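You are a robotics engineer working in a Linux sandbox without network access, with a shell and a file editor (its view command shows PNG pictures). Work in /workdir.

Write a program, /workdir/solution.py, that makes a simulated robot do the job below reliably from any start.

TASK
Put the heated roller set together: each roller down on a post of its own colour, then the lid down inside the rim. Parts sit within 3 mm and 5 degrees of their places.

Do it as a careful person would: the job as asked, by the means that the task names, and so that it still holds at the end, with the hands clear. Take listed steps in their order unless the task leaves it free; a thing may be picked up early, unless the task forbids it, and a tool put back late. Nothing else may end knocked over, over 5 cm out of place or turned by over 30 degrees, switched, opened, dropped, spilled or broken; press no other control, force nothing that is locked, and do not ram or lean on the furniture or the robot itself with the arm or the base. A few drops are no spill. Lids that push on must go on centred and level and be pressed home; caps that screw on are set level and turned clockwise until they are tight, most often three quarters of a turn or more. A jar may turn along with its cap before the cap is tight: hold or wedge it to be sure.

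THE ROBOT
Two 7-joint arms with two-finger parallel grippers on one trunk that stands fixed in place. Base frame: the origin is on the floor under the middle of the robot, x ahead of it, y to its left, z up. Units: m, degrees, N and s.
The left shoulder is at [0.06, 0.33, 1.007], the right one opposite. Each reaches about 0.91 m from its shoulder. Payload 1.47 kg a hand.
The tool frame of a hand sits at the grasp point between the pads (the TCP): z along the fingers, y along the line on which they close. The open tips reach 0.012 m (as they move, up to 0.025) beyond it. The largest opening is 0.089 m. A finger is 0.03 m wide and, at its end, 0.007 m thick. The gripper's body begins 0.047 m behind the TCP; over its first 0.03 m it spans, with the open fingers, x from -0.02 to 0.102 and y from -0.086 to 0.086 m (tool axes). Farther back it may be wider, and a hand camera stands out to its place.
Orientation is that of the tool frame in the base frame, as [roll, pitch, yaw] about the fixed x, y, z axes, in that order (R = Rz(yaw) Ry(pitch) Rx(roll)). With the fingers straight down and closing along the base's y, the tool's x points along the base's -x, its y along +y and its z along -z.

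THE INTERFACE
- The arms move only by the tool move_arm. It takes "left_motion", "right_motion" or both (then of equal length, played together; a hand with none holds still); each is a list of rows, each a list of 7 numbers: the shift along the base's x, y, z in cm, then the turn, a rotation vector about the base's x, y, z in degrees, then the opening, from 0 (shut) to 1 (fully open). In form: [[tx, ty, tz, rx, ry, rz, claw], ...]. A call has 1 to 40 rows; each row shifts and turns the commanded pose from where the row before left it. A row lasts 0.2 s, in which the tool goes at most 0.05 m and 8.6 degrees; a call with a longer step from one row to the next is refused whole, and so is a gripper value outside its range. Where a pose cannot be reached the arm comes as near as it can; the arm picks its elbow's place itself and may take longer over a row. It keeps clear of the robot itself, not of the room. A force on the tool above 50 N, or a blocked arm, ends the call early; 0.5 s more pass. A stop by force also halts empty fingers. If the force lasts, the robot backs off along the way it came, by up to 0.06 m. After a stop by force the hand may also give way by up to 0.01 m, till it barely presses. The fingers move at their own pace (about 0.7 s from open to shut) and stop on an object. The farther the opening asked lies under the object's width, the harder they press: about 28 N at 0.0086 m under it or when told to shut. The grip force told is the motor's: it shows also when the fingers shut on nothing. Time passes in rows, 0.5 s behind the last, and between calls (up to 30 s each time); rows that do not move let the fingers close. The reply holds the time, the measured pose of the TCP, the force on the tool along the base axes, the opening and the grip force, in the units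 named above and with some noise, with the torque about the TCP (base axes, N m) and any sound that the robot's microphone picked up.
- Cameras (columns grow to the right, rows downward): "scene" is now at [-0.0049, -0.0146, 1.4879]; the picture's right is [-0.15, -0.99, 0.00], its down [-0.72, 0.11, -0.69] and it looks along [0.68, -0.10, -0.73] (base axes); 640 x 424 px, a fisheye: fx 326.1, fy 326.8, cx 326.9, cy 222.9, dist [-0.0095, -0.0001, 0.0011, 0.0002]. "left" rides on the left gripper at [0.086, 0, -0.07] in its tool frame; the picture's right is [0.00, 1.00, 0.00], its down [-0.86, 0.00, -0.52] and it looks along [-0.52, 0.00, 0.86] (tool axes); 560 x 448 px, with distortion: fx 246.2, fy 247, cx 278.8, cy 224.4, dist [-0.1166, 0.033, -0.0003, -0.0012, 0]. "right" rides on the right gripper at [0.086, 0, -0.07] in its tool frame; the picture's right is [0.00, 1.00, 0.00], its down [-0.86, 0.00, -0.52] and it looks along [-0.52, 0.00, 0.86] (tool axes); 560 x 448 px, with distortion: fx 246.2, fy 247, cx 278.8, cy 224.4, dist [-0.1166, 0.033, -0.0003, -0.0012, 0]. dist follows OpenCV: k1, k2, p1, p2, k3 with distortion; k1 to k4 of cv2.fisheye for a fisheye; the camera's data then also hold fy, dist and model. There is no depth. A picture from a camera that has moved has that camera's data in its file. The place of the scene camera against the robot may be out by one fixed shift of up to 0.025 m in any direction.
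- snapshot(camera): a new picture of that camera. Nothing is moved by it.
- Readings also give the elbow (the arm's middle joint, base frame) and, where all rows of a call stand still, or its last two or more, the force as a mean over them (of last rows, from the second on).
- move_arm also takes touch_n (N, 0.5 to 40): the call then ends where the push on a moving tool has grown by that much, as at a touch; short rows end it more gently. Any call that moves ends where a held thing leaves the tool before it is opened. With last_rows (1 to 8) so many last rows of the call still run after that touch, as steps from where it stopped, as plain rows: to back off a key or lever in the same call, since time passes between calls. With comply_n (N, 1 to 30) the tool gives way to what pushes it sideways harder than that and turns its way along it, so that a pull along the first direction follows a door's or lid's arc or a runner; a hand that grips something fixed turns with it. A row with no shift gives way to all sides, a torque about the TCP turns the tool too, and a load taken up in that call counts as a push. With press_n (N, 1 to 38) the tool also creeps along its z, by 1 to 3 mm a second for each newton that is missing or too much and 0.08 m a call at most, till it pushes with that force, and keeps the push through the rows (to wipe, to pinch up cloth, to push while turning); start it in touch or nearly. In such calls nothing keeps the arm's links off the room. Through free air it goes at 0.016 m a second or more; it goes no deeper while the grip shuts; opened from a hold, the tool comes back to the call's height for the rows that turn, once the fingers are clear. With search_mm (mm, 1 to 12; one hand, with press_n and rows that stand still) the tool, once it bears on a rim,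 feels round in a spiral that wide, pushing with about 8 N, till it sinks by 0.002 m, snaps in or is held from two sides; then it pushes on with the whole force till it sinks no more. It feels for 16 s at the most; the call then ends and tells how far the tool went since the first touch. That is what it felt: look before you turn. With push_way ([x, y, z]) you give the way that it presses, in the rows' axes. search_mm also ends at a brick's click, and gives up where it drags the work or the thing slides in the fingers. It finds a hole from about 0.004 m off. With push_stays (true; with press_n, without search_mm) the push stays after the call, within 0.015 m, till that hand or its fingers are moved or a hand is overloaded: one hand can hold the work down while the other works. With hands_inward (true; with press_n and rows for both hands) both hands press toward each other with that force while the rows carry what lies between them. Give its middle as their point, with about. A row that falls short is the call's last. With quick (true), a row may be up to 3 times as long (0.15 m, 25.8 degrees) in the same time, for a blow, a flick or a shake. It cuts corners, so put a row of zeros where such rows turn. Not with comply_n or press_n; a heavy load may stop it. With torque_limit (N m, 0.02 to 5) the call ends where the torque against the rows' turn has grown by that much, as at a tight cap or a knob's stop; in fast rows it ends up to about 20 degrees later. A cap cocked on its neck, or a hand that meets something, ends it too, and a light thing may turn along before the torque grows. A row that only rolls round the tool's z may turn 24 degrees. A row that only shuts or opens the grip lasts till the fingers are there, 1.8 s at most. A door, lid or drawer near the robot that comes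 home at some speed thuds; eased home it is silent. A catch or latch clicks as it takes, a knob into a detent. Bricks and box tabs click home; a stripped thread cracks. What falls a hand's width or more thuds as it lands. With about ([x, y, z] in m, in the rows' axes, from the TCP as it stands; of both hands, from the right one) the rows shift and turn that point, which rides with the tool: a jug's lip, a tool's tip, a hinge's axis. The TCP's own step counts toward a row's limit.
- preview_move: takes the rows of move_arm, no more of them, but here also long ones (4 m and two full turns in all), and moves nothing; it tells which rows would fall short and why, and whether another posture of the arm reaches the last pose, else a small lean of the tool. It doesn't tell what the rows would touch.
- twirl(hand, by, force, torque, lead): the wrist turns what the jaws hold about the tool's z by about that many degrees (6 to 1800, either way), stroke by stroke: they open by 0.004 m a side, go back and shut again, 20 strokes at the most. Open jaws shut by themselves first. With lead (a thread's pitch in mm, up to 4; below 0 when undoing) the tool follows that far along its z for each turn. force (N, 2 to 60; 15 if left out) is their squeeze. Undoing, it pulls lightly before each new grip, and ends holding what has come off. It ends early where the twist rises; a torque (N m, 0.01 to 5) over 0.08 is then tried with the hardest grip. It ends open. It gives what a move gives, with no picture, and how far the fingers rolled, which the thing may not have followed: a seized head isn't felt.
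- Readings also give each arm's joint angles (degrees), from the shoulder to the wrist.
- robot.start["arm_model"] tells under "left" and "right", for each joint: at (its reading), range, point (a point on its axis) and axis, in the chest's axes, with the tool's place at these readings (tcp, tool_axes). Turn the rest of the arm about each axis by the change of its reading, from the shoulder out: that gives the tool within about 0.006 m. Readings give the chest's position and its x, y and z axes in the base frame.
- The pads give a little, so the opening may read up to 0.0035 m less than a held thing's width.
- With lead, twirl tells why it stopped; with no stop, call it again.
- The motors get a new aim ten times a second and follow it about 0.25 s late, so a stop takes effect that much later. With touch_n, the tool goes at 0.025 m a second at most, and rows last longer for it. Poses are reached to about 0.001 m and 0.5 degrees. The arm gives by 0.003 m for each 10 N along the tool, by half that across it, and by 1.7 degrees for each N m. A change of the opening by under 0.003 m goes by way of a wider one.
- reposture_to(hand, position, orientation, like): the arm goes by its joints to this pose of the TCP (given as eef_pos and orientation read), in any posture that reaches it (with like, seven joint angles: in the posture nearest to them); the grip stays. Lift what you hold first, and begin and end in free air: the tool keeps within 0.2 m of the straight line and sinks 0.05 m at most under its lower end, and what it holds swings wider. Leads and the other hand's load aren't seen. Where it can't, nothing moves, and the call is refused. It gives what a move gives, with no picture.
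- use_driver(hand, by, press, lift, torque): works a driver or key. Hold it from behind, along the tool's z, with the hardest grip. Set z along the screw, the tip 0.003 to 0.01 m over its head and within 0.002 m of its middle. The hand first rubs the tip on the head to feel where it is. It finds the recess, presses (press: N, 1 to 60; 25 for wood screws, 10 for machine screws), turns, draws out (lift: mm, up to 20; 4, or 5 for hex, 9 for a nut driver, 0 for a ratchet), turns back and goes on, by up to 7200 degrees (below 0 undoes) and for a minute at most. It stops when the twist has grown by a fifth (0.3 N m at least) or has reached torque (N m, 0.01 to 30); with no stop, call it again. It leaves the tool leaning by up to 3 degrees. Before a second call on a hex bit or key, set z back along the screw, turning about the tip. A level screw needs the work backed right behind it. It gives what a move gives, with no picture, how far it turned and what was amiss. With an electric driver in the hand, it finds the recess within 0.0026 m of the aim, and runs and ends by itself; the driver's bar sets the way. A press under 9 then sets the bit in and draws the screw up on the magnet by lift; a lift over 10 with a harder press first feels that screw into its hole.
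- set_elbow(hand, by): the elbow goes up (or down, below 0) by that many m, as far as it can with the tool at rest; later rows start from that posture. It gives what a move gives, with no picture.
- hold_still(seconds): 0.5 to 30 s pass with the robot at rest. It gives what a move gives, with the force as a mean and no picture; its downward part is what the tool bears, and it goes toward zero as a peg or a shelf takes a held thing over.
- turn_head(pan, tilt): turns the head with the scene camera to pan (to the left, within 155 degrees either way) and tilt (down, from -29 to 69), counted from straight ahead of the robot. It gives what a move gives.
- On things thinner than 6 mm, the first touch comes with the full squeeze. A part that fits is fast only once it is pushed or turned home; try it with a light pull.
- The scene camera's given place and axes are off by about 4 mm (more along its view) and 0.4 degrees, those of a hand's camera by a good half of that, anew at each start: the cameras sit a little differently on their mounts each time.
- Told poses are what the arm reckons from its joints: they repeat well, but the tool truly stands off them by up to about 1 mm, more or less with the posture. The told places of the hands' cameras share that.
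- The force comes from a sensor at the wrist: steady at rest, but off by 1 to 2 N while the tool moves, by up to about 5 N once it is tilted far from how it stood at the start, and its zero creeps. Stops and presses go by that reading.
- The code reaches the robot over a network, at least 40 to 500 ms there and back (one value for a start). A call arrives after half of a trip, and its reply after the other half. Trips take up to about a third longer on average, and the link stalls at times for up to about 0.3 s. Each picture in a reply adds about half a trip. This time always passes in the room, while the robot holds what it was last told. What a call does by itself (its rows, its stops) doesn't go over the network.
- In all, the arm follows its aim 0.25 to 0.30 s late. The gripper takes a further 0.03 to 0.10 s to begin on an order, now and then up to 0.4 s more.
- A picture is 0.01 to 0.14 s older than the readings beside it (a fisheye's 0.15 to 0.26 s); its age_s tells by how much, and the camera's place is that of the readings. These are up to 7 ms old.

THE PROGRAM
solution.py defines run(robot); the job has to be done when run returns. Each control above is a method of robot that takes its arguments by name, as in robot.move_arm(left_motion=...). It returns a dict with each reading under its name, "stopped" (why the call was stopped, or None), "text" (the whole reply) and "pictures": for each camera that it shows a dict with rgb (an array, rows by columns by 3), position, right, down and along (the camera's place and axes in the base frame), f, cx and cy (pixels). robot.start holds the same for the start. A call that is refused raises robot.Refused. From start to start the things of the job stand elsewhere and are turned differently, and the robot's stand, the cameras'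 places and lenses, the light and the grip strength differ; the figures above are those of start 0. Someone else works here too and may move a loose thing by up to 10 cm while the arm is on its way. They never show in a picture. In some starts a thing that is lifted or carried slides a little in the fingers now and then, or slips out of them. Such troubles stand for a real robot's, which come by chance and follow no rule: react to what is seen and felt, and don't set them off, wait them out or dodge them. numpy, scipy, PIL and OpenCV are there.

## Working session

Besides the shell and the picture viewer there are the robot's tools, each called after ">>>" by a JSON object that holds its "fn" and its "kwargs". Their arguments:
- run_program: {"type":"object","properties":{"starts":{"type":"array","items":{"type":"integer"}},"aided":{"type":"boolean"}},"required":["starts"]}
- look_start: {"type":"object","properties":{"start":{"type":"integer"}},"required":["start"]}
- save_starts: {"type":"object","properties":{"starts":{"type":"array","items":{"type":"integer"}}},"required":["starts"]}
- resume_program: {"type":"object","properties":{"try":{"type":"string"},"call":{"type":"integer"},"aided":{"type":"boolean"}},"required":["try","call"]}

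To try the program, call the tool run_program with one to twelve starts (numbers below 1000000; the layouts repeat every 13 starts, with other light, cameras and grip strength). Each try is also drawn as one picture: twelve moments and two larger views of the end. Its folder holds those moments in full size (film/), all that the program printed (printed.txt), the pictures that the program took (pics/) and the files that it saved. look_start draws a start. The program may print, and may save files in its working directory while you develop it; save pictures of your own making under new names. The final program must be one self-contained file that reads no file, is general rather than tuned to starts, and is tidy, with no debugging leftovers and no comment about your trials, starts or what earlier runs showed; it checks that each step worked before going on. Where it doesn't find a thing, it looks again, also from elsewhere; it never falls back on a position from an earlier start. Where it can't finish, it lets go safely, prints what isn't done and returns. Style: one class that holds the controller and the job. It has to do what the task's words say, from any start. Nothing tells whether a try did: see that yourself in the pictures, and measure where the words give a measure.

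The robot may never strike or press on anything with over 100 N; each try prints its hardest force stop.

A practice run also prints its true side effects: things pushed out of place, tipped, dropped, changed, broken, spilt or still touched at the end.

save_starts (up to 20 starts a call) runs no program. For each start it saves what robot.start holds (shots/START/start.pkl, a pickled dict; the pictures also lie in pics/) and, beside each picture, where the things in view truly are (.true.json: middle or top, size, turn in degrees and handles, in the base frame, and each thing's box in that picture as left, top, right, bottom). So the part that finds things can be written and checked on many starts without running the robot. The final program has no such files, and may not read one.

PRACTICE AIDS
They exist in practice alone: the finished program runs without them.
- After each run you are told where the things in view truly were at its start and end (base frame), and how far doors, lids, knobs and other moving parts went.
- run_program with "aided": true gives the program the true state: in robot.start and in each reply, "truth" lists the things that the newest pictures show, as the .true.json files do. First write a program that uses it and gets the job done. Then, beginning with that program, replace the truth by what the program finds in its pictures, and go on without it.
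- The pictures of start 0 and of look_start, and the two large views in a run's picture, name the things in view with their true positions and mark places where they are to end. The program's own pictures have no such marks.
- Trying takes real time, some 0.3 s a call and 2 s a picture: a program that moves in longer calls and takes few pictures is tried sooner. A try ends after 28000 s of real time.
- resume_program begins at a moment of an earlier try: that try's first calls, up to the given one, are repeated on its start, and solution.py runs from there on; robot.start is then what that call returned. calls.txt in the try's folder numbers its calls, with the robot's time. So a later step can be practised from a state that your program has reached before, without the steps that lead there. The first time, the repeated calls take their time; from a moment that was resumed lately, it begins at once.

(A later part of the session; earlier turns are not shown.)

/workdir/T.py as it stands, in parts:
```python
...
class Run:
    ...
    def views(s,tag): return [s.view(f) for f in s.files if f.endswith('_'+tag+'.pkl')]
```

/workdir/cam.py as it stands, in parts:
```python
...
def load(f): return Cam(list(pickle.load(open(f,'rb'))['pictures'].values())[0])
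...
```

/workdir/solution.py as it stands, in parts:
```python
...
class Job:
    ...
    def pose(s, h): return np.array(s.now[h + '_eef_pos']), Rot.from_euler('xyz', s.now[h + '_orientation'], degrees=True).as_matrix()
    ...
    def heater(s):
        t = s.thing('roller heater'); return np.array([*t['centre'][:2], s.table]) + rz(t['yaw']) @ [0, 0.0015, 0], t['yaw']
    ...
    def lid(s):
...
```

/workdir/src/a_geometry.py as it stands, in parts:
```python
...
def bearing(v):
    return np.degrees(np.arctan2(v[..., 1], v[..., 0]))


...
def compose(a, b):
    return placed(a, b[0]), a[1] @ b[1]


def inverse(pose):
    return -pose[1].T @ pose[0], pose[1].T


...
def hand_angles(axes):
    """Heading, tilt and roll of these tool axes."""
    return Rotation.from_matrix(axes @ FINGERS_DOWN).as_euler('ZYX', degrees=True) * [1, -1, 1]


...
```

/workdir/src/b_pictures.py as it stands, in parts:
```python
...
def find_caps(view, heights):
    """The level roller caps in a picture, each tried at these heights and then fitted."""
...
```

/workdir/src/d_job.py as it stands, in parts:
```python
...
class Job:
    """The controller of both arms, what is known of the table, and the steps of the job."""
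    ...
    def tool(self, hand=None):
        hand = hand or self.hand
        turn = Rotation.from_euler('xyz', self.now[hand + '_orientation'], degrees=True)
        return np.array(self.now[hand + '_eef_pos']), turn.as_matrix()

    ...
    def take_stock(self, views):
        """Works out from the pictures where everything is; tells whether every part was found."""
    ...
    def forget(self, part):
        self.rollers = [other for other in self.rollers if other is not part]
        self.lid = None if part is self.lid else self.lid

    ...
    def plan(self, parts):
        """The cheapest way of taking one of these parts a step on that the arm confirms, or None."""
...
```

```bash
cd /workdir && sed -n 331,800p src/d_job.py; cat T.py
```

```text
        along = (back * axes[..., 2]).sum(-1)
        across = np.sqrt(np.maximum((back * back).sum(-1) - along ** 2, 0))
        return ARM_LENGTH - np.hypot(along, across - WRIST_ASIDE)

    def cheapest(self, hand, origins, axes, costs, opening, obstacles):
        """Index and cost of the best tool pose, weighing reach, wrist turn and room for the hand."""
        above = origins * [1, 1, 0] + np.maximum(origins[:, 2:] + 0.07, self.table + 0.175) * UP
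        spare = np.minimum(self.spare_reach(hand, origins, axes), self.spare_reach(hand, above, axes))
        twist = np.abs(wrap(bearing(axes[..., 1]) + 90 - self.azimuth(hand, origins)))
        costs = np.where((spare < 0.005) | (twist > 130), np.inf,
                         costs + 60 * np.maximum(0.03 - spare, 0) + (twist / 60) ** 2)
        order, points, best = np.argsort(costs), hand_points(opening), (0, np.inf)
        for batch in np.split(order, range(16, len(order), 16))[:25]:
            if costs[batch[0]] >= best[1]:
                break
            cloud = origins[batch, None] + points @ axes[batch].transpose(0, 2, 1)
            room = clearance(cloud, obstacles)
            total = np.where((room < 0.0015) | (cloud[..., 2].min(1) < self.table + 0.001), np.inf,
                             costs[batch] + 300 * np.maximum(0.012 - room, 0))
            best = min(best, (batch[total.argmin()], total.min()), key=lambda pair: pair[1])
        return best

    def roller_grasps(self, roller, hand):
        """For each tilt the best grasp of a roller, as cost, tool pose, opening and width."""
        axis, width, obstacles = roller.pose[1][:, 2], 2 * RADIUS[roller.kind], self.obstacles(roller)
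        floor = max(body_of(roller)[:, 2].min(), self.table) + 0.0025
        if abs(axis[2]) > 0.93:
            headings = self.azimuth(hand, roller.pose[0]) + np.arange(-90, 91, 7.5)
            places = [(ROLLER_HEIGHT - 0.007 if axis[2] > 0 else 0.007, 0)]
        else:
            headings = bearing(axis) + np.array([0, 180])
            places = [(0.047, 0), (0.038, 0.5), (0.028, 2), (0.016, 3)]
        for tilt in range(15, 56, 5) if stands(roller) else range(-35, 56, 5):
            axes = np.array([hand_axes(heading, tilt) for heading in headings for _ in places])
            origins = placed(roller.pose, [along * UP for _ in headings for along, _ in places])
            back = np.maximum(floor + tip_depth(width, tilt) - origins[:, 2:], 0) / np.cos(np.radians(tilt))
            origins = origins - back * axes[..., 2]
            for extra, penalty in ((0.024, 0), (0.010, 2)):
                costs = np.tile([cost + penalty for _, cost in places], len(headings))
                i, cost = self.cheapest(hand, origins, axes, costs, width + extra, obstacles)
                if cost < np.inf:
                    yield cost, (origins[i], axes[i]), width + extra, width
                    break

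    def lid_grasps(self, lid, hand):
        """The grasps of the handle, across it or at need along it, in the same form."""
        for heading in (0, 90, 180, 270):
            width = 2 * HANDLE_HALF[0 if heading % 180 else 1]
            for tilt in range(0, 46, 5):
                height = LID_HEIGHT + 0.003 + tip_depth(width, tilt)
                tool = compose(lid.pose, (height * UP, hand_axes(heading, tilt)))
                penalty = (4 if heading % 180 else 0) + ((tilt - 18) / 15) ** 2
                _, cost = self.cheapest(hand, tool[0][None], tool[1][None], penalty, width + 0.028, [])
                if cost < np.inf:
                    yield cost, tool, width + 0.028, width

    def roller_places(self, roller, hand, held, posts=True):
        """The best place for a roller held like this: a post, else upright or lying on the table."""
        axis, middle, radius = held[1][:, 2], placed(held, ROLLER_HEIGHT / 2 * UP), RADIUS[roller.kind]
        upright, obstacles = np.degrees(np.arctan2(axis[0], -axis[2])), self.obstacles(roller)
        room = clearance(self.spots[:, None], obstacles)
        spots, room = self.spots[room > 0.04], room[room > 0.04]
        far = apart(spots, self.shoulder[self.nearer_hand(self.heater.pose[0])])
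        costs = (6 + 5 * roller.moves + 60 * np.maximum(0.08 - room, 0) + 2 * apart(spots, roller.pose[0])
                 + np.clip(40 * (far - 0.70), 0, 4))
        free = self.free_posts(roller.kind) if posts and 5 < upright < 52 else []
        steep = ((upright - 25) / 15) ** 2 + 9 * (upright > 38)
        choices = [(i, UP, upright, self.on_post(i).pose[0][None], ROLLER_HEIGHT / 2, np.array([steep]), 0.006)
                   for i in free]
        choices += [(None, UP, upright, spots, ROLLER_HEIGHT / 2, costs, 0.02)]
        choices += [(None, np.array([sign, 0, 0]), wrap(upright - 90 * sign), spots, radius, costs + 12, 0.02)
                    for sign in (1, -1) if not stands(roller)]
        best = SimpleNamespace(cost=np.inf)
        for post, way, tilt, feet, height, costs, extra in choices:
            if not (-43 < tilt < 63 and len(feet) and costs.min() < best.cost):
                continue
            level = turn_between(hand_axes(0, tilt) @ axis, way) @ hand_axes(0, tilt)
            headings = np.arange(-180, 180, 7.5)
            axes = np.tile([yawed(heading) @ level for heading in headings], (len(feet), 1, 1))
            feet, costs = np.repeat(feet, len(headings), axis=0), np.repeat(costs, len(headings))
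            if way is not UP:
                costs = costs + (wrap(bearing(-axes @ axis) - self.azimuth(hand, feet)) / 35) ** 2
            origins = feet + height * UP - axes @ middle
            i, cost = self.cheapest(hand, origins, axes, costs, 2 * radius + extra, obstacles)
            if cost < best.cost:
                best = SimpleNamespace(cost=cost, tool=(origins[i], axes[i]), post=post,
                                       opening=2 * radius + extra, in_heater=post is not None)
        return best

    def lid_places(self, hand, held, width):
        """The better way round to set the lid, held like this, into the rim."""
        tools = [compose(compose(self.heater.pose, (DECK * UP, yawed(turn))), inverse(held)) for turn in (0, 180)]
        i, cost = self.cheapest(hand, *map(np.array, zip(*tools)), 0, width, [])
        return SimpleNamespace(cost=cost, tool=tools[i], post=None, opening=width + 0.02, in_heater=True)

    def place_for(self, part, hand, held, width, posts=True):
        if part.kind == 'lid':
            return self.lid_places(hand, held, width)
        return self.roller_places(part, hand, held, posts)

    def plan(self, parts):
        """The cheapest way of taking one of these parts a step on that the arm confirms, or None."""
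        plans = []
        for part in parts:
            for hand in SIDE:
                grasps = self.lid_grasps if part.kind == 'lid' else self.roller_grasps
                for cost, tool, opening, width in grasps(part, hand):
                    place = self.place_for(part, hand, compose(inverse(tool), part.pose), width)
                    if place.cost < np.inf:
                        plans.append(SimpleNamespace(cost=cost + place.cost + 0.5 * (hand != self.hand), part=part,
                                                     hand=hand, tool=tool, opening=opening, width=width, place=place))
        for plan in sorted(plans, key=lambda plan: plan.cost)[:12]:
            self.use(plan.hand)
            over = [(at_height(tool[0], max(tool[0][2] + 0.07, self.table + 0.175)), tool[1])
                    for tool in (plan.tool, plan.place.tool)]
            rows = self.rows(plan.hand, [over[0], plan.tool, *over, plan.place.tool], 0.1, 20)
            if 'every row is in reach' in self.robot.preview_move(**{plan.hand + '_motion': rows[:40]})['text']:
                return plan
        return None

    # ------------------------------------------------------------ the steps

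    def pick(self, plan):
        """Looks at the part from close by, grips it and lifts it. False if it has been moved."""
        part, before = plan.part, plan.part.pose
        self.opening[self.hand] = min(plan.opening, OPENING)
        hover = max(plan.tool[0][2] + 0.05, self.safe_height(plan.tool[1]) - 0.03)
        self.travel((at_height(plan.tool[0], hover), plan.tool[1]))
        view = self.look()
        if part.kind != 'lid':
            short = sum(max(self.missing(kind), 0) for kind in RADIUS)
            self.note_rollers([view])
            require(sum(max(self.missing(kind), 0) for kind in RADIUS) <= short, 'a roller is not where it was')
        if part.kind == 'lid' or not stands(part) or part.pose[0][2] > self.table + 0.01:
            flat = body_of(part)[:, 2].min() < self.table + 0.003 and abs(lean(part.pose[1][:, 2]) % 90 - 45) > 43
            fit = find_part([view], part.kind, part.pose, np.eye(3), FLAT if flat else ANYHOW)
            require(sound(fit, 15, 0.5), f'the {NAME[part.kind]} is not where it was')
            part.pose = fit.pose
        tool = compose(part.pose, compose(inverse(before), plan.tool))
        if part.kind != 'lid':
            turn = turn_between(before[1][:, 2], part.pose[1][:, 2])
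            tool = part.pose[0] + turn @ (plan.tool[0] - before[0]), turn @ plan.tool[1]
        if all(other is not part for other in self.loose()) or apart(tool[0], plan.tool[0]) > 0.006:
            return False
        others = self.obstacles(part) if part.kind != 'lid' else []
        if clearance(placed(tool, hand_points(plan.opening)), others) < -0.001:
            return False
        require(self.feel([(at_height(tool[0], hover - 0.005), tool[1]), tool]) < 0.004,
                'the fingers met something on their way down')
        self.grip(0)
        if abs(self.width() - plan.width) > 0.005:
            self.grip(plan.opening)
            raise RuntimeError(f'the fingers did not close on the {NAME[part.kind]}')
        self.held = SimpleNamespace(kind=part.kind, pose=compose(inverse(self.tool()), part.pose), part=part,
                                    width=self.width(), cap=None, taken_at=self.tool())
        self.forget(part)
        self.rise()
        return True

    def deliver(self):
        """Carries the held part to its place, measures both again there, and sets it down."""
        held = self.held
        known = self.measure_load(self.look(), True)
        misses = 0
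        for _ in range(8):
            require(known or held.kind != 'lid', 'the lid cannot be made out in the hand')
            place = self.place_for(held.part, self.hand, held.pose, held.width,
                                   known and held.cap is not None and misses < 2)
            require(place.cost < np.inf, f'there is no place in reach for the {NAME[held.kind]}')
            self.travel((at_height(place.tool[0], self.safe_height(place.tool[1])), place.tool[1]))
            if not place.in_heater:
                return self.set_on_table(place)
            goal = compose(inverse(self.heater.pose), compose(place.tool, held.pose))
            for gap in (0.014, -0.003) if held.kind == 'lid' else (-0.003,):
                view = self.look()
                known = self.measure_load(view, False)
                self.track_heater(view)
                tool = compose(compose(self.heater.pose, goal), inverse(held.pose))
                if not known or apart(tool[0], self.tool()[0]) > 0.006:
                    break
                short = self.feel([(at_height(tool[0], self.tool()[0][2] - 0.003), tool[1]), raised(tool, gap)])
                if short + min(gap, 0) > (0.0025 if held.kind == 'lid' else 0.02):
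                    misses += 1
                    break
            else:
                return self.let_go_in_heater(place)
            self.rise()
            if held.kind != 'lid' and not known:
                self.travel((at_height(held.taken_at[0], self.safe_height(held.taken_at[1])), held.taken_at[1]))
                known = self.measure_load(self.look(), True)
        raise RuntimeError(f'the {NAME[held.kind]} would not go in')

    def let_go(self, opening):
        self.held = None
        self.grip(opening)
        self.rise()

    def set_on_table(self, place):
        """Sets the held roller on a free spot, from where it can be gripped better."""
        held, tool = self.held, place.tool
        pose, view = compose(tool, held.pose), self.look()
        self.note_rollers([without(view, [placed(view.tool, body_of(held))])])
        self.measure_load(view, True)
        now = compose(tool, held.pose)
        tool = raised(tool, self.table - placed(now, MODEL[held.kind].corners)[:, 2].min())
        tool = tool[0], turn_between(now[1][:, 2], pose[1][:, 2]) @ tool[1]
        require(clearance(placed(pose, MODEL[held.kind].corners), self.obstacles()) > 0.005, 'the spot is taken')
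        self.move([(at_height(tool[0], self.tool()[0][2]), tool[1])])
        require(self.feel([raised(tool, -0.006)]) < 0.018, 'the roller met something on its way down')
        origin = compose(self.tool(), held.pose)[0]
        held.part.pose, held.part.moves = (at_height(origin, pose[0][2]), pose[1]), held.part.moves + 1
        self.rollers.append(held.part)
        self.let_go(place.opening)

    def let_go_in_heater(self, place):
        """Lets go of a part that has gone down, and sees whether it sits as it should."""
        kind, pose = self.held.kind, compose(self.tool(), self.held.pose)
        self.let_go(place.opening)
        self.grip(OPENING)
        view = self.look()
        if kind != 'lid':
            self.note_rollers([view])
            require(place.post in self.seated, f'the {NAME[kind]} is not seen on its post')
            return
        self.track_heater(view)
        fit = find_part([view], 'lid', pose, pose[1], (0.004, 0.004, 0.005, 3, 2, 1.5))
        require(sound(fit, 25), 'the lid is not seen on the heater')
        self.lid = make_part('lid', fit.pose)
        offset = placed(inverse(self.heater.pose), fit.pose[0]) - DECK * UP
        self.lid_on = abs(offset[2]) < 0.0022 and np.linalg.norm(offset[:2]) < 0.003

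    def put_back(self):
        """Sets whatever is held down where it was picked up."""
        held = self.held
        self.travel((at_height(held.taken_at[0], self.safe_height(held.taken_at[1])), held.taken_at[1]))
        self.feel([raised(held.taken_at, -0.004)])
        self.let_go(held.width + 0.012)

    def get_clear(self):
        """Empties the working hand and brings it home, as far as that can be done."""
        for step in (self.put_back, self.set_down_here, self.rise, self.take_posture):
            try:
                if self.held or step in (self.rise, self.take_posture):
                    step()
            except (RuntimeError, self.robot.Refused) as trouble:
                print('While getting clear:', trouble)

    def set_down_here(self):
        origin, axes = self.tool()
        self.feel([(at_height(origin, self.table), axes)])
        self.let_go(self.held.width + 0.012)

    def advance(self):
        """Takes one part a step on, in the order of the leaflet. False if there is none to take."""
        if len(self.seated) < len(POSTS):
            choices = [[part for part in self.rollers if part.kind == kind and self.free_posts(kind)]
                       for kind in RADIUS]
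        else:
            choices = [[self.lid] if self.lid else []]
        for parts in choices:
            if plan := self.plan(parts):
                if self.pick(plan):
                    self.deliver()
                return True
        return False

    def run(self):
        for self.hand in ('right', 'left'):
            self.get_clear()
        surveyed, idle = False, 0
        for _ in range(45):
            try:
                if not surveyed:
                    self.survey()
                surveyed = self.heater is not None and self.advance()
                idle = 0 if surveyed else idle + 1
            except (RuntimeError, self.robot.Refused) as trouble:
                print('Looking again, because', trouble)
                surveyed = False
                self.get_clear()
            if self.lid_on or idle > 2:
                break
        self.get_clear()
        for kind in RADIUS:
            if self.free_posts(kind):
                print(f'Not done: {len(self.free_posts(kind))} of the {kind} rollers not on a post.')
        print('The set is put together.' if self.lid_on else 'Not done: the lid is not down inside the rim.')


def run(robot):
    Job(robot).run()
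import glob,pickle,time,sys
exec(''.join(open(f).read() for f in sorted(glob.glob('/workdir/src/[a-c]_*.py'))))
np.set_printoptions(precision=2,suppress=True,linewidth=200)
class Run:
    def __init__(s,d):
        s.d=d; s.files=sorted(glob.glob(d+'/s[0-9]*.pkl')); s.grey={}; s.mount={'left':np.zeros(6),'right':np.zeros(6)}
        try: s.mount,s.table,s.grey=pickle.load(open(d+'/cal.pk','rb'))
        except Exception: pass
    def view(s,f):
        d=pickle.load(open(f,'rb')); h=d['hand']; n=d['now']; p=d['pictures'][h]
        if h not in s.grey: s.grey[h]=grey_of(p['rgb'])
        tool=(np.array(n[h+'_eef_pos']),Rotation.from_euler('xyz',n[h+'_orientation'],degrees=True).as_matrix())
        v=make_view(dict(p,position=placed(tool,[.0858,0,-.0704])),h,tool,n[h+'_width'],s.grey[h])
        v.pose=nudged(v.told,s.mount[h]); v.truth=d.get('truth'); v.raw=p['rgb']; v.f=f; v.width=n[h+'_width']; return v
    def views(s,tag): return [s.view(f) for f in s.files if f.endswith('_'+tag+'.pkl')]
```

```bash
cd /workdir && cat > dbg_tail.py <<'EOF'


# ======================= dev only
import pickle, time, traceback, os
np.set_printoptions(precision=4, suppress=True, linewidth=200)
_LOG = open('log.txt', 'w')
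def LOG(*a):
    print(*a, file=_LOG); _LOG.flush()
def _fp(pose):
    return f"{np.round(pose[0],4)} ax{np.round(pose[1][:,2],3)} yaw{bearing(pose[1][:,0]):.1f}"
def _ft(pose):
    return f"{np.round(pose[0],4)} {np.round(hand_angles(pose[1]),1)}"
class Spy:
    def __init__(s, robot):
        s._r, s.start, s.Refused, s.n, s.pics, s.rec = robot, robot.start, robot.Refused, 0, 0, []
        s.save('start', {}, robot.start)
    def save(s, name, kw, out):
        with open('rec.pkl', 'ab') as f:
            pickle.dump((name, kw, {k: v for k, v in out.items()} if isinstance(out, dict) else out), f)
    def __getattr__(s, name):
        fn = getattr(s._r, name)
        def call(**kw):
            s.n += 1
            try:
                out = fn(**kw)
            except s.Refused as e:
                LOG(f'  #{s.n} {name} REFUSED {e}'); s.save(name, kw, 'REFUSED ' + str(e)); raise
            s.save(name, kw, out)
            if name == 'snapshot':
                s.pics += 1
                LOG(f"  #{s.n} snap {s.pics} {kw['camera']}")
            elif name == 'preview_move':
                LOG(f"  #{s.n} preview {out['text'][:200]!r}")
            else:
                h = kw.get('hand') or ('left' if 'left_motion' in kw else 'right' if 'right_motion' in kw else JOB.hand)
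                rows = kw.get(h + '_motion', [])
                t = (np.array(out[h + '_eef_pos']), Rotation.from_euler('xyz', out[h + '_orientation'], degrees=True).as_matrix())
                LOG(f"  #{s.n} t={out['time']:.1f} {name} {h} rows={len(rows)} {'touch' if 'touch_n' in kw else ''} -> {_ft(t)} w={out[h+'_width']:.4f} F={out[h+'_force']} J={[round(x) for x in out[h+'_joint angles']]} {out['stopped'] or ''}",
                    ' '.join(l for l in out['text'].split('\n') if 'sound' in l.lower() or 'heard' in l.lower()))
            return out
        return call
def _wrap(name, fmt=None):
    f = getattr(Job, name)
    def g(self, *a, **k):
        t0 = time.process_time()
        try:
            r = f(self, *a, **k)
        except Exception as e:
            LOG(f'{name} RAISED {e!r}'); raise
        LOG(f'{name} [{time.process_time()-t0:.1f}s]', fmt(self, r, *a) if fmt else r)
        return r
    setattr(Job, name, g)
def _stock(self, r, *a):
    return (f"{r} table={self.table} seated={sorted(self.seated)} heater={self.heater and _fp(self.heater.pose)} lid={self.lid and _fp(self.lid.pose)}\n"
            + '\n'.join(f'      {p.kind} {_fp(p.pose)}' for p in self.rollers))
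_wrap('take_stock', _stock)
_wrap('plan', lambda s, r, *a: r and f"{r.part.kind} {_fp(r.part.pose)} {r.hand} cost={r.cost:.1f} grasp={_ft(r.tool)} open={r.opening:.3f} post={r.place.post} place={_ft(r.place.tool)}")
_wrap('pick', lambda s, r, p: f"{r} part={_fp(p.part.pose)}" + (f" held={_fp(s.held.pose)}" if s.held else ''))
_wrap('measure_load', lambda s, r, *a: f"{r} clear={a[1]} held={_fp(s.held.pose)} cap={s.held.cap}")
_wrap('track_heater', lambda s, r, *a: _fp(s.heater.pose))
_wrap('feel', lambda s, r, *a: f"short={r*1000:.1f}mm")
_wrap('let_go_in_heater', lambda s, r, *a: f"seated={sorted(s.seated)} lid_on={s.lid_on} lid={s.lid and _fp(s.lid.pose)}")
_wrap('set_on_table')
_wrap('deliver')
def _wrapf(name):
    f = globals()[name]
    def g(*a, **k):
        r = f(*a, **k)
        LOG(f'    {name} {a[1] if isinstance(a[1], str) else ""} n={len(a[0]) if isinstance(a[0], list) else 1} count={r.count} share={r.share:.2f} {_fp(r.pose)}')
        return r
    globals()[name] = g
for _n in ('find_heater', 'find_part', 'find_held_roller'):
    _wrapf(_n)
def run(robot):
    global JOB
    JOB = Job(Spy(robot))
    try:
        HOOK(JOB)
        JOB.run()
    except Exception:
        LOG(traceback.format_exc()); print(traceback.format_exc()[-600:])
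    LOG('END', JOB.lid_on, sorted(JOB.seated), 'time', JOB.now['time'])
def HOOK(job):
    pass
EOF
cat > build.py <<'EOF'
import glob,sys
s='\n\n'.join(open(f).read().rstrip('\n')+'\n' for f in sorted(glob.glob('/workdir/src/[a-d]_*.py')))
if '--debug' in sys.argv:
    s+=open('/workdir/dbg_tail.py').read()
    for a in sys.argv[2:]: s+='\n'+open(a).read()
open('/workdir/solution.py','w').write(s)
compile(s,'solution.py','exec')
print(len(s.split('\n')),'lines')
EOF
python build.py --debug && cat > t12.py <<'EOF'
from T import *
exec(open('/workdir/src/d_job.py').read())
class R:
    Refused=KeyError
    def preview_move(s,**k): return {'text':'every row is in reach'}
for n in (1,5,8):
    r=Run(f'runs/007_start{n}')
    rob=R(); rob.start=pickle.load(open(f'shots/{n}/start.pkl','rb'))
    j=Job(rob); j.use=lambda h:setattr(j,'hand',h)
    V=r.views('survey'); 
    for v in V: v.pose=v.told
    t=time.time(); caps=find_caps(V[0],np.arange(V[0].tool[0][2]-0.36,V[0].tool[0][2]-0.08,0.015)); j.table=np.median([c.centre[2] for c in caps])-ROLLER_HEIGHT
    print(n,len(caps),j.table,j.take_stock(V),j.table,time.time()-t)
    while j.rollers:
        t=time.time()
        for k in RADIUS:
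            p=j.plan([q for q in j.rollers if q.kind==k])
            if p: break
        if not p: print('no plan'); break
        print(p.part.kind,p.part.pose[0][:2],p.hand,round(p.cost,1),hand_angles(p.tool[1]),p.place.post,p.place.tool[0],hand_angles(p.place.tool[1]),round(time.time()-t,1))
        if p.place.post is None:
            o=compose(p.place.tool,compose(inverse(p.tool),p.part.pose))[0]; p.part.pose=(o,np.eye(3)); p.part.moves+=1
        else:
            j.forget(p.part); j.seated.add(p.place.post)
    p=j.plan([j.lid]); print(p and (p.hand,p.cost,hand_angles(p.tool[1]),hand_angles(p.place.tool[1])))
EOF
python t12.py
```

```text
1339 lines
1 6 0.7410510122730178 True 0.7411475792680879 4.424962043762207
large [ 0.57 -0.12] right 0.5 [22.12 25.   -0.  ] 0 [ 0.67 -0.12  0.84] [22.5 25.   0. ] 1.5
large [0.65 0.06] right 0.1 [48.53 25.    0.  ] 1 [ 0.73 -0.11  0.84] [15. 25.  0.] 0.6
medium [ 0.64 -0.01] right 0.5 [28.96 25.    0.  ] 5 [ 0.74 -0.22  0.84] [ 7.5 25.  -0. ] 4.0
medium [0.62 0.14] right 0.5 [39.98 25.   -0.  ] 4 [ 0.68 -0.23  0.84] [ 7.5 25.   0. ] 2.6
medium [0.77 0.07] left 1.5 [-19.92  30.     0.  ] 2 [ 0.68 -0.17  0.84] [-60.  30.   0.] 1.4
medium [0.55 0.01] right 2.5 [34.48 25.   -0.  ] 3 [ 0.73 -0.17  0.84] [ 7.5 25.  -0. ] 0.5
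small [0.53 0.08] right 1.4 [41.48 25.    0.  ] 7 [ 0.75 -0.28  0.84] [ 7.5 25.  -0. ] 1.2
small [ 0.54 -0.32] right 1.4 [ 1.07 25.   -0.  ] 6 [ 0.69 -0.28  0.84] [ 7.5 25.  -0. ] 0.4
('right', np.float64(2.0309132630415947), array([-9.38, 19.99,  0.01]), array([96.58, 20.01, -0.01]))
5 8 0.7341951211339286 True 0.7394678360698392 4.355170011520386
large [ 0.78 -0.04] right 0.6 [21.99 25.    0.  ] 1 [ 0.6  -0.17  0.84] [15. 25. -0.] 1.4
large [0.57 0.07] left 1.1 [-49.7  30.   -0. ] 0 [ 0.59 -0.22  0.84] [-82.5  30.   -0. ] 0.7
medium [ 0.72 -0.05] left 0.5 [-30.07  25.     0.  ] 3 [ 0.65 -0.17  0.84] [-30.  25.   0.] 3.7
medium [0.54 0.14] right 0.9 [44.06 25.    0.  ] 4 [ 0.7  -0.23  0.84] [ 7.5 25.  -0. ] 2.5
medium [0.58 0.  ] right 1.0 [47.57 25.    0.  ] 2 [ 0.65 -0.23  0.84] [ 0. 25.  0.] 1.4
medium [0.69 0.19] right 1.7 [39.75 35.    0.  ] 5 [ 0.71 -0.18  0.84] [-7.5 35.   0. ] 0.4
small [ 0.57 -0.05] right 1.4 [28.61 25.   -0.  ] 6 [ 0.76 -0.24  0.84] [ 7.5 25.  -0. ] 1.2
small [0.72 0.13] right 1.8 [34.81 35.    0.  ] 7 [ 0.76 -0.18  0.84] [15. 35.  0.] 0.4
('right', np.float64(0.9750515647266442), array([45.1 , 19.99, -0.01]), array([-4.18, 19.94,  0.02]))
8 7 0.7395362002978838 True 0.7402394721974235 5.451291799545288
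large [0.75 0.16] left 0.5 [-13.78  25.     0.  ] 0 [ 0.54 -0.1   0.84] [-30.  25.   0.] 1.3
large [0.73 0.32] left 0.4 [-1.16 25.    0.  ] 1 [ 0.53 -0.05  0.84] [-75.  25.  -0.] 0.3
medium [ 0.6  -0.21] left 0.5 [-45.04  25.     0.  ] 5 [ 0.64 -0.03  0.84] [-30.  25.   0.] 4.5
medium [0.62 0.2 ] left 0.5 [-12.82  25.     0.  ] 4 [ 0.65 -0.09  0.84] [-52.5  25.    0. ] 2.8
medium [0.62 0.13] left 0.6 [-19.85  25.    -0.  ] 3 [ 0.59 -0.04  0.84] [-15.  25.   0.] 1.3
medium [ 0.83 -0.  ] right 3.3 [22.86 35.    0.  ] 2 [ 0.59 -0.09  0.84] [ 7.5 35.   0. ] 0.4
small [0.54 0.26] right 1.4 [50.57 25.    0.  ] 6 [ 0.71 -0.08  0.84] [22.5 25.   0. ] 1.2
small [ 0.85 -0.14] right 1.8 [13.82 35.   -0.  ] 7 [ 0.7  -0.03  0.84] [22.5 35.   0. ] 0.2
('right', np.float64(1.114259162299866), array([-65.56,  20.  ,   0.01]), array([ 7.1 , 19.99,  0.04]))
```

>>> {"fn": "run_program", "kwargs": {"starts": [1,2]}}

```text
start 1: the program ran to its end; ended at 282 s after 155 calls; force stops 0; side effects: none; picture: runs/008_start1/film.png
truly, at the start (base frame, m): roller heater middle [0.706, -0.196, 0.785], turned -83.0 degrees; large roller middle [0.645, 0.059, 0.771], turned -129.0 degrees; large roller middle [0.566, -0.124, 0.771], turned -90.0 degrees; medium roller middle [0.547, 0.006, 0.771], turned -1.0 degrees; medium roller middle [0.771, 0.073, 0.771], turned -15.0 degrees; medium roller middle [0.643, -0.007, 0.771], turned 143.0 degrees; medium roller middle [0.62, 0.141, 0.771], turned -53.0 degrees; small roller middle [0.525, 0.083, 0.771], turned -151.0 degrees; small roller middle [0.538, -0.321, 0.771], turned -95.0 degrees; heater lid middle [0.652, -0.488, 0.789], turned 171.0 degrees
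truly, at the end (base frame, m): roller heater middle [0.706, -0.196, 0.785], turned -83.0 degrees; large roller middle [0.727, -0.109, 0.813], turned -163.0 degrees; large roller middle [0.672, -0.116, 0.813], turned -90.0 degrees; medium roller middle [0.678, -0.171, 0.813], turned -27.0 degrees; medium roller middle [0.734, -0.164, 0.813], turned -37.0 degrees; medium roller middle [0.74, -0.22, 0.813], turned 121.0 degrees; medium roller middle [0.685, -0.227, 0.813], turned -86.0 degrees; small roller middle [0.747, -0.276, 0.813], turned 174.0 degrees; small roller middle [0.691, -0.282, 0.813], turned -88.0 degrees; heater lid middle [0.71, -0.196, 0.831], turned -83.0 degrees
The set is put together.

start 2: the program ran to its end; ended at 881 s after 458 calls; force stops 0; side effects: none; picture: runs/008_start2/film.png
truly, at the start (base frame, m): roller heater middle [0.654, -0.25, 0.785], turned 70.0 degrees; large roller middle [0.819, -0.103, 0.771], turned -93.0 degrees; large roller middle [0.738, 0.216, 0.771], turned 33.0 degrees; medium roller middle [0.7, -0.01, 0.771], turned -75.0 degrees; medium roller middle [0.636, -0.052, 0.771], turned 137.0 degrees; medium roller middle [0.675, 0.205, 0.771], turned -91.0 degrees; medium roller middle [0.722, 0.053, 0.771], turned 27.0 degrees; small roller middle [0.839, -0.189, 0.771], turned -143.0 degrees; small roller middle [0.736, 0.119, 0.771], turned -18.0 degrees; heater lid middle [0.732, -0.551, 0.789], turned 11.0 degrees
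truly, at the end (base frame, m): roller heater middle [0.654, -0.25, 0.785], turned 70.0 degrees; large roller middle [0.65, -0.338, 0.813], turned -116.0 degrees; large roller middle [0.597, -0.318, 0.813], turned -32.0 degrees; medium roller middle [0.688, -0.232, 0.813], turned -96.0 degrees; medium roller middle [0.635, -0.213, 0.813], turned 118.0 degrees; medium roller middle [0.669, -0.284, 0.813], turned 62.0 degrees; medium roller middle [0.616, -0.266, 0.813], turned 41.0 degrees; small roller middle [0.707, -0.179, 0.813], turned -162.0 degrees; small roller middle [0.654, -0.161, 0.813], turned 42.0 degrees; heater lid middle [0.652, -0.248, 0.831], turned 70.0 degrees
Looking again, because the medium roller slipped out of the fingers
Looking again, because the medium roller slipped out of the fingers
Looking again, because the medium roller slipped out of the fingers
Looking again, because the medium roller slipped out of the fingers
Looking again, because the arm fell short
Looking again, because the small roller slipped out of the fingers
Looking again, because the fingers met something on their way down
Looking again, because the lid slipped out of the fingers
The set is put together.
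```

```bash
cd /workdir && ls runs/008_start2 | head -20 && wc -l runs/008_start*/log.txt && cut -c1-230 runs/008_start1/log.txt | head -75
```

```text
calls.txt
film
film.png
log.txt
pics
printed.txt
rec.pkl
solution.py
   284 runs/008_start1/log.txt
   756 runs/008_start2/log.txt
  1040 total
  #1 t=3.6 reposture_to right rows=0  -> [ 0.4798 -0.4198  1.0263] [ 0. 10.  0.] w=0.0889 F=[0.6, 0.4, -0.1] J=[20, -20, -29, 127, -9, 61, -5]  
  #2 t=7.5 reposture_to left rows=0  -> [0.4796 0.42   1.0267] [-0.   9.8 -0. ] w=0.0889 F=[-0.5, 0.3, -0.5] J=[19, -19, -28, 127, -9, 61, -5]  
  #3 t=9.7 move_arm left rows=7  -> [0.6    0.2199 1.0272] [ 0.1 25.1  0.1] w=0.0889 F=[-0.1, 0.1, -0.3] J=[26, -3, -13, 119, -10, 40, 20]  
  #4 snap 1 left
  #5 t=13.1 move_arm left rows=12  -> [0.6205 0.0804 1.0014] [-75.1  24.9   0. ] w=0.0889 F=[-0.1, 0.0, -0.3] J=[22, 17, -6, 95, 27, 57, -71]  
  #6 snap 2 left
  #7 t=17.2 move_arm left rows=16  -> [0.5603 0.0205 0.98  ] [34.9 15.3  0. ] w=0.0889 F=[-0.2, 0.2, 0.0] J=[55, 20, -21, 93, -8, 63, 73]  
  #8 snap 3 left
  #9 t=20.2 move_arm left rows=10  -> [ 0.6798 -0.0192  0.9614] [-24.8  45.   -0.1] w=0.0889 F=[-0.1, 0.4, -0.3] J=[32, 26, -4, 105, -15, 5, 18]  
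  #10 snap 4 left
  #11 t=23.9 move_arm left rows=14  -> [0.4794 0.4196 1.0261] [-0.1  9.9 -0.2] w=0.0889 F=[0.0, 0.1, -0.3] J=[8, -18, -18, 127, -4, 60, -9]  
  #12 t=25.6 move_arm right rows=5  -> [ 0.5996 -0.4501  1.0412] [-0.1 25.   0.2] w=0.0889 F=[0.3, -0.1, -0.1] J=[22, -4, -35, 117, 6, 42, -18]  
  #13 snap 5 right
  #14 t=28.9 move_arm right rows=12  -> [ 0.5998 -0.1203  1.02  ] [80.1 25.2 -0.2] w=0.0889 F=[-0.1, 0.1, 0.0] J=[32, 12, -21, 99, 31, 63, -81]  
  #15 snap 6 right
  #16 t=33.0 move_arm right rows=16  -> [ 0.5805 -0.099   0.9809] [-30.3  15.    0. ] w=0.0889 F=[0.4, 0.3, 0.3] J=[56, 14, -30, 102, -6, 58, 60]  
  #17 snap 7 right
  #18 t=35.8 move_arm right rows=9  -> [ 0.7001 -0.1205  0.9615] [20.  44.7 -0.1] w=0.0889 F=[-0.1, -0.5, 0.2] J=[17, 19, 2, 115, 8, 1, -9]  
  #19 snap 8 right
    find_heater  n=8 count=1298 share=0.95 [ 0.7088 -0.1959  0.7413] ax[0.    0.001 1.   ] yaw-83.4
    find_part lid n=8 count=156 share=0.95 [ 0.6508 -0.4884  0.7413] ax[ 0. -0.  1.] yaw-9.4
take_stock [6.4s] True table=0.7408951271680526 seated=[] heater=[ 0.7088 -0.1959  0.7413] ax[0.    0.001 1.   ] yaw-83.4 lid=[ 0.6508 -0.4884  0.7413] ax[ 0. -0.  1.] yaw-9.4
      large [0.6453 0.0585 0.7409] ax[0. 0. 1.] yaw0.0
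      medium [ 0.6424 -0.0073  0.7409] ax[0. 0. 1.] yaw0.0
      medium [0.6201 0.1409 0.7409] ax[0. 0. 1.] yaw0.0
      medium [0.5476 0.0057 0.7409] ax[0. 0. 1.] yaw0.0
      large [ 0.566  -0.1237  0.7409] ax[0. 0. 1.] yaw0.0
      small [0.5255 0.0828 0.7409] ax[0. 0. 1.] yaw0.0
      medium [0.7718 0.0722 0.7409] ax[0. 0. 1.] yaw0.0
      small [ 0.5377 -0.3208  0.7409] ax[0. 0. 1.] yaw0.0
  #20 preview 'every row is in reach'
plan [2.0s] large [ 0.566  -0.1237  0.7409] ax[0. 0. 1.] yaw0.0 right cost=0.0 grasp=[ 0.566  -0.1237  0.7969] [22.2 25.   0. ] open=0.062 post=0 place=[ 0.6713 -0.1157  0.8393] [22.5 25.   0. ]
  #21 t=46.5 move_arm right rows=6  -> [ 0.5653 -0.1229  0.8823] [22.2 25.   0.1] w=0.0620 F=[0.4, 0.2, 0.1] J=[24, 8, -2, 132, 1, 14, -1]  
  #22 snap 9 right
  #23 t=51.0 move_arm right rows=18 touch -> [ 0.5668 -0.1241  0.7963] [22.2 25.   0.1] w=0.0620 F=[0.0, -0.4, 0.0] J=[23, 21, 0, 133, 2, 1, -2]  
feel [0.0s] short=-0.6mm
  #24 t=52.7 move_arm right rows=3  -> [ 0.5667 -0.1242  0.7961] [22.2 25.   0.1] w=0.0376 F=[0.5, 0.2, 0.2] J=[23, 21, 0, 133, 2, 1, -2]  
  #25 t=54.4 move_arm right rows=5  -> [ 0.5663 -0.124   0.9139] [22.2 25.   0.1] w=0.0376 F=[0.1, 0.2, -0.5] J=[23, 5, -1, 130, 1, 20, 0]  
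pick [0.1s] True part=[ 0.5662 -0.1238  0.7409] ax[0. 0. 1.] yaw0.0 held=[-0.0236 -0.0005  0.0499] ax[ 0.423 -0.002 -0.906] yaw24.3
  #26 snap 10 right
    find_held_roller large n=1 count=51 share=0.91 [ 0.5657 -0.1244  0.8583] ax[ 0.001 -0.     1.   ] yaw0.0
measure_load [0.1s] True clear=True held=[-0.0241  0.0002  0.0501] ax[ 0.423 -0.001 -0.906] yaw24.3 cap=[275.3197 318.0537]
  #27 t=56.4 move_arm right rows=5  -> [ 0.6722 -0.115   0.9126] [22.7 25.2 -0.1] w=0.0376 F=[0.5, 0.2, -0.3] J=[22, 22, -3, 106, 6, 26, -8]  
  #28 snap 11 right
measure_load [0.0s] True clear=False held=[-0.0241  0.0002  0.0501] ax[ 0.423 -0.001 -0.906] yaw24.3 cap=[275.3197 318.0537]
    find_heater  n=1 count=182 share=1.00 [ 0.7089 -0.1961  0.7408] ax[-0.  0.  1.] yaw-83.4
track_heater [0.0s] [ 0.7089 -0.1961  0.7408] ax[-0.  0.  1.] yaw-83.4
  #29 t=60.8 move_arm right rows=16 touch -> [ 0.6723 -0.1161  0.8384] [22.3 25.3  0.1] w=0.0376 F=[0.3, 0.5, 2.9] J=[21, 30, -1, 109, 7, 16, -9]  
feel [0.0s] short=3.0mm
  #30 t=62.2 move_arm right rows=3  -> [ 0.6723 -0.116   0.8365] [22.3 24.8  0.3] w=0.0436 F=[0.2, 0.0, -0.4] J=[20, 30, -1, 109, 7, 17, -9]  
  #31 t=63.7 move_arm right rows=4  -> [ 0.672  -0.1164  0.9127] [22.3 25.1  0.3] w=0.0436 F=[0.0, 0.2, 0.6] J=[21, 22, -2, 106, 6, 26, -8]  
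  #32 t=65.4 move_arm right rows=3  -> [ 0.672  -0.1163  0.9127] [22.3 25.1  0.3] w=0.0889 F=[0.1, 0.0, 0.2] J=[21, 22, -2, 106, 6, 26, -8]  
  #33 snap 12 right
let_go_in_heater [0.1s] seated=[0] lid_on=False lid=[ 0.6508 -0.4884  0.7413] ax[ 0. -0.  1.] yaw-9.4
deliver [0.3s] None
  #34 preview 'every row is in reach'
plan [0.6s] large [0.6455 0.0587 0.7409] ax[0. 0. 1.] yaw0.0 right cost=0.1 grasp=[0.6455 0.0587 0.7969] [48.6 25.   0. ] open=0.062 post=1 place=[ 0.727  -0.1094  0.8388] [15. 25.  0.]
  #35 t=68.5 move_arm right rows=7  -> [0.6453 0.0594 0.8823] [48.5 24.8 -0. ] w=0.0616 F=[0.7, 0.3, 0.3] J=[25, 36, 9, 91, 4, 30, -20]  
  #36 snap 13 right
  #37 t=73.0 move_arm right rows=18 touch -> [0.6453 0.0577 0.7971] [48.5 24.9 -0. ] w=0.0616 F=[0.3, 0.0, 0.4] J=[25, 44, 9, 93, 4, 20, -22]  
feel [0.0s] short=0.2mm
  #38 t=74.7 move_arm right rows=3  -> [0.6453 0.0578 0.7972] [48.5 24.9 -0. ] w=0.0381 F=[0.3, -0.1, 0.1] J=[25, 44, 9, 93, 4, 20, -22]  
  #39 t=76.4 move_arm right rows=5  -> [0.6458 0.0573 0.9135] [48.5 24.9 -0. ] w=0.0381 F=[-0.1, 0.0, -0.6] J=[26, 33, 7, 90, 6, 34, -21]  
pick [0.1s] True part=[0.6454 0.0579 0.7409] ax[0. 0. 1.] yaw0.0 held=[-0.0236 -0.0001  0.0511] ax[ 0.421  0.    -0.907] yaw51.3
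  #40 snap 14 right
    find_held_roller large n=1 count=57 share=1.00 [0.6456 0.0576 0.8579] ax[ 0.001 -0.001  1.   ] yaw0.0
measure_load [0.1s] True clear=True held=[-0.0233 -0.0004  0.0505] ax[ 0.421  0.001 -0.907] yaw51.3 cap=[275.4742 315.6433]
  #41 t=79.1 move_arm right rows=8  -> [ 0.7269 -0.1105  0.913 ] [15.2 25.1 -0.2] w=0.0381 F=[0.1, -0.3, -0.4] J=[24, 32, -7, 91, 4, 32, 2]  
  #42 snap 15 right
measure_load [0.0s] True clear=False held=[-0.0233 -0.0004  0.0505] ax[ 0.421  0.001 -0.907] yaw51.3 cap=[275.4742 315.6433]
    find_heater  n=1 count=98 share=0.79 [ 0.7087 -0.1959  0.7406] ax[-0. -0.  1.] yaw-83.4
track_heater [0.0s] [ 0.7087 -0.1959  0.7406] ax[-0. -0.  1.] yaw-83.4
  #43 t=83.2 move_arm right rows=16 touch -> [ 0.7271 -0.1089  0.8392] [15.2 25.1 -0. ] w=0.0381 F=[-2.1, -1.5, 4.1] J=[24, 39, -6, 94, 4, 23, 1]  
feel [0.0s] short=4.0mm
  #44 t=85.2 move_arm right rows=3  -> [ 0.727  -0.1088  0.8392] [15.2 25.1 -0.1] w=0.0440 F=[0.3, -0.1, 0.2] J=[24, 39, -6, 94, 4, 23, 1]  
```

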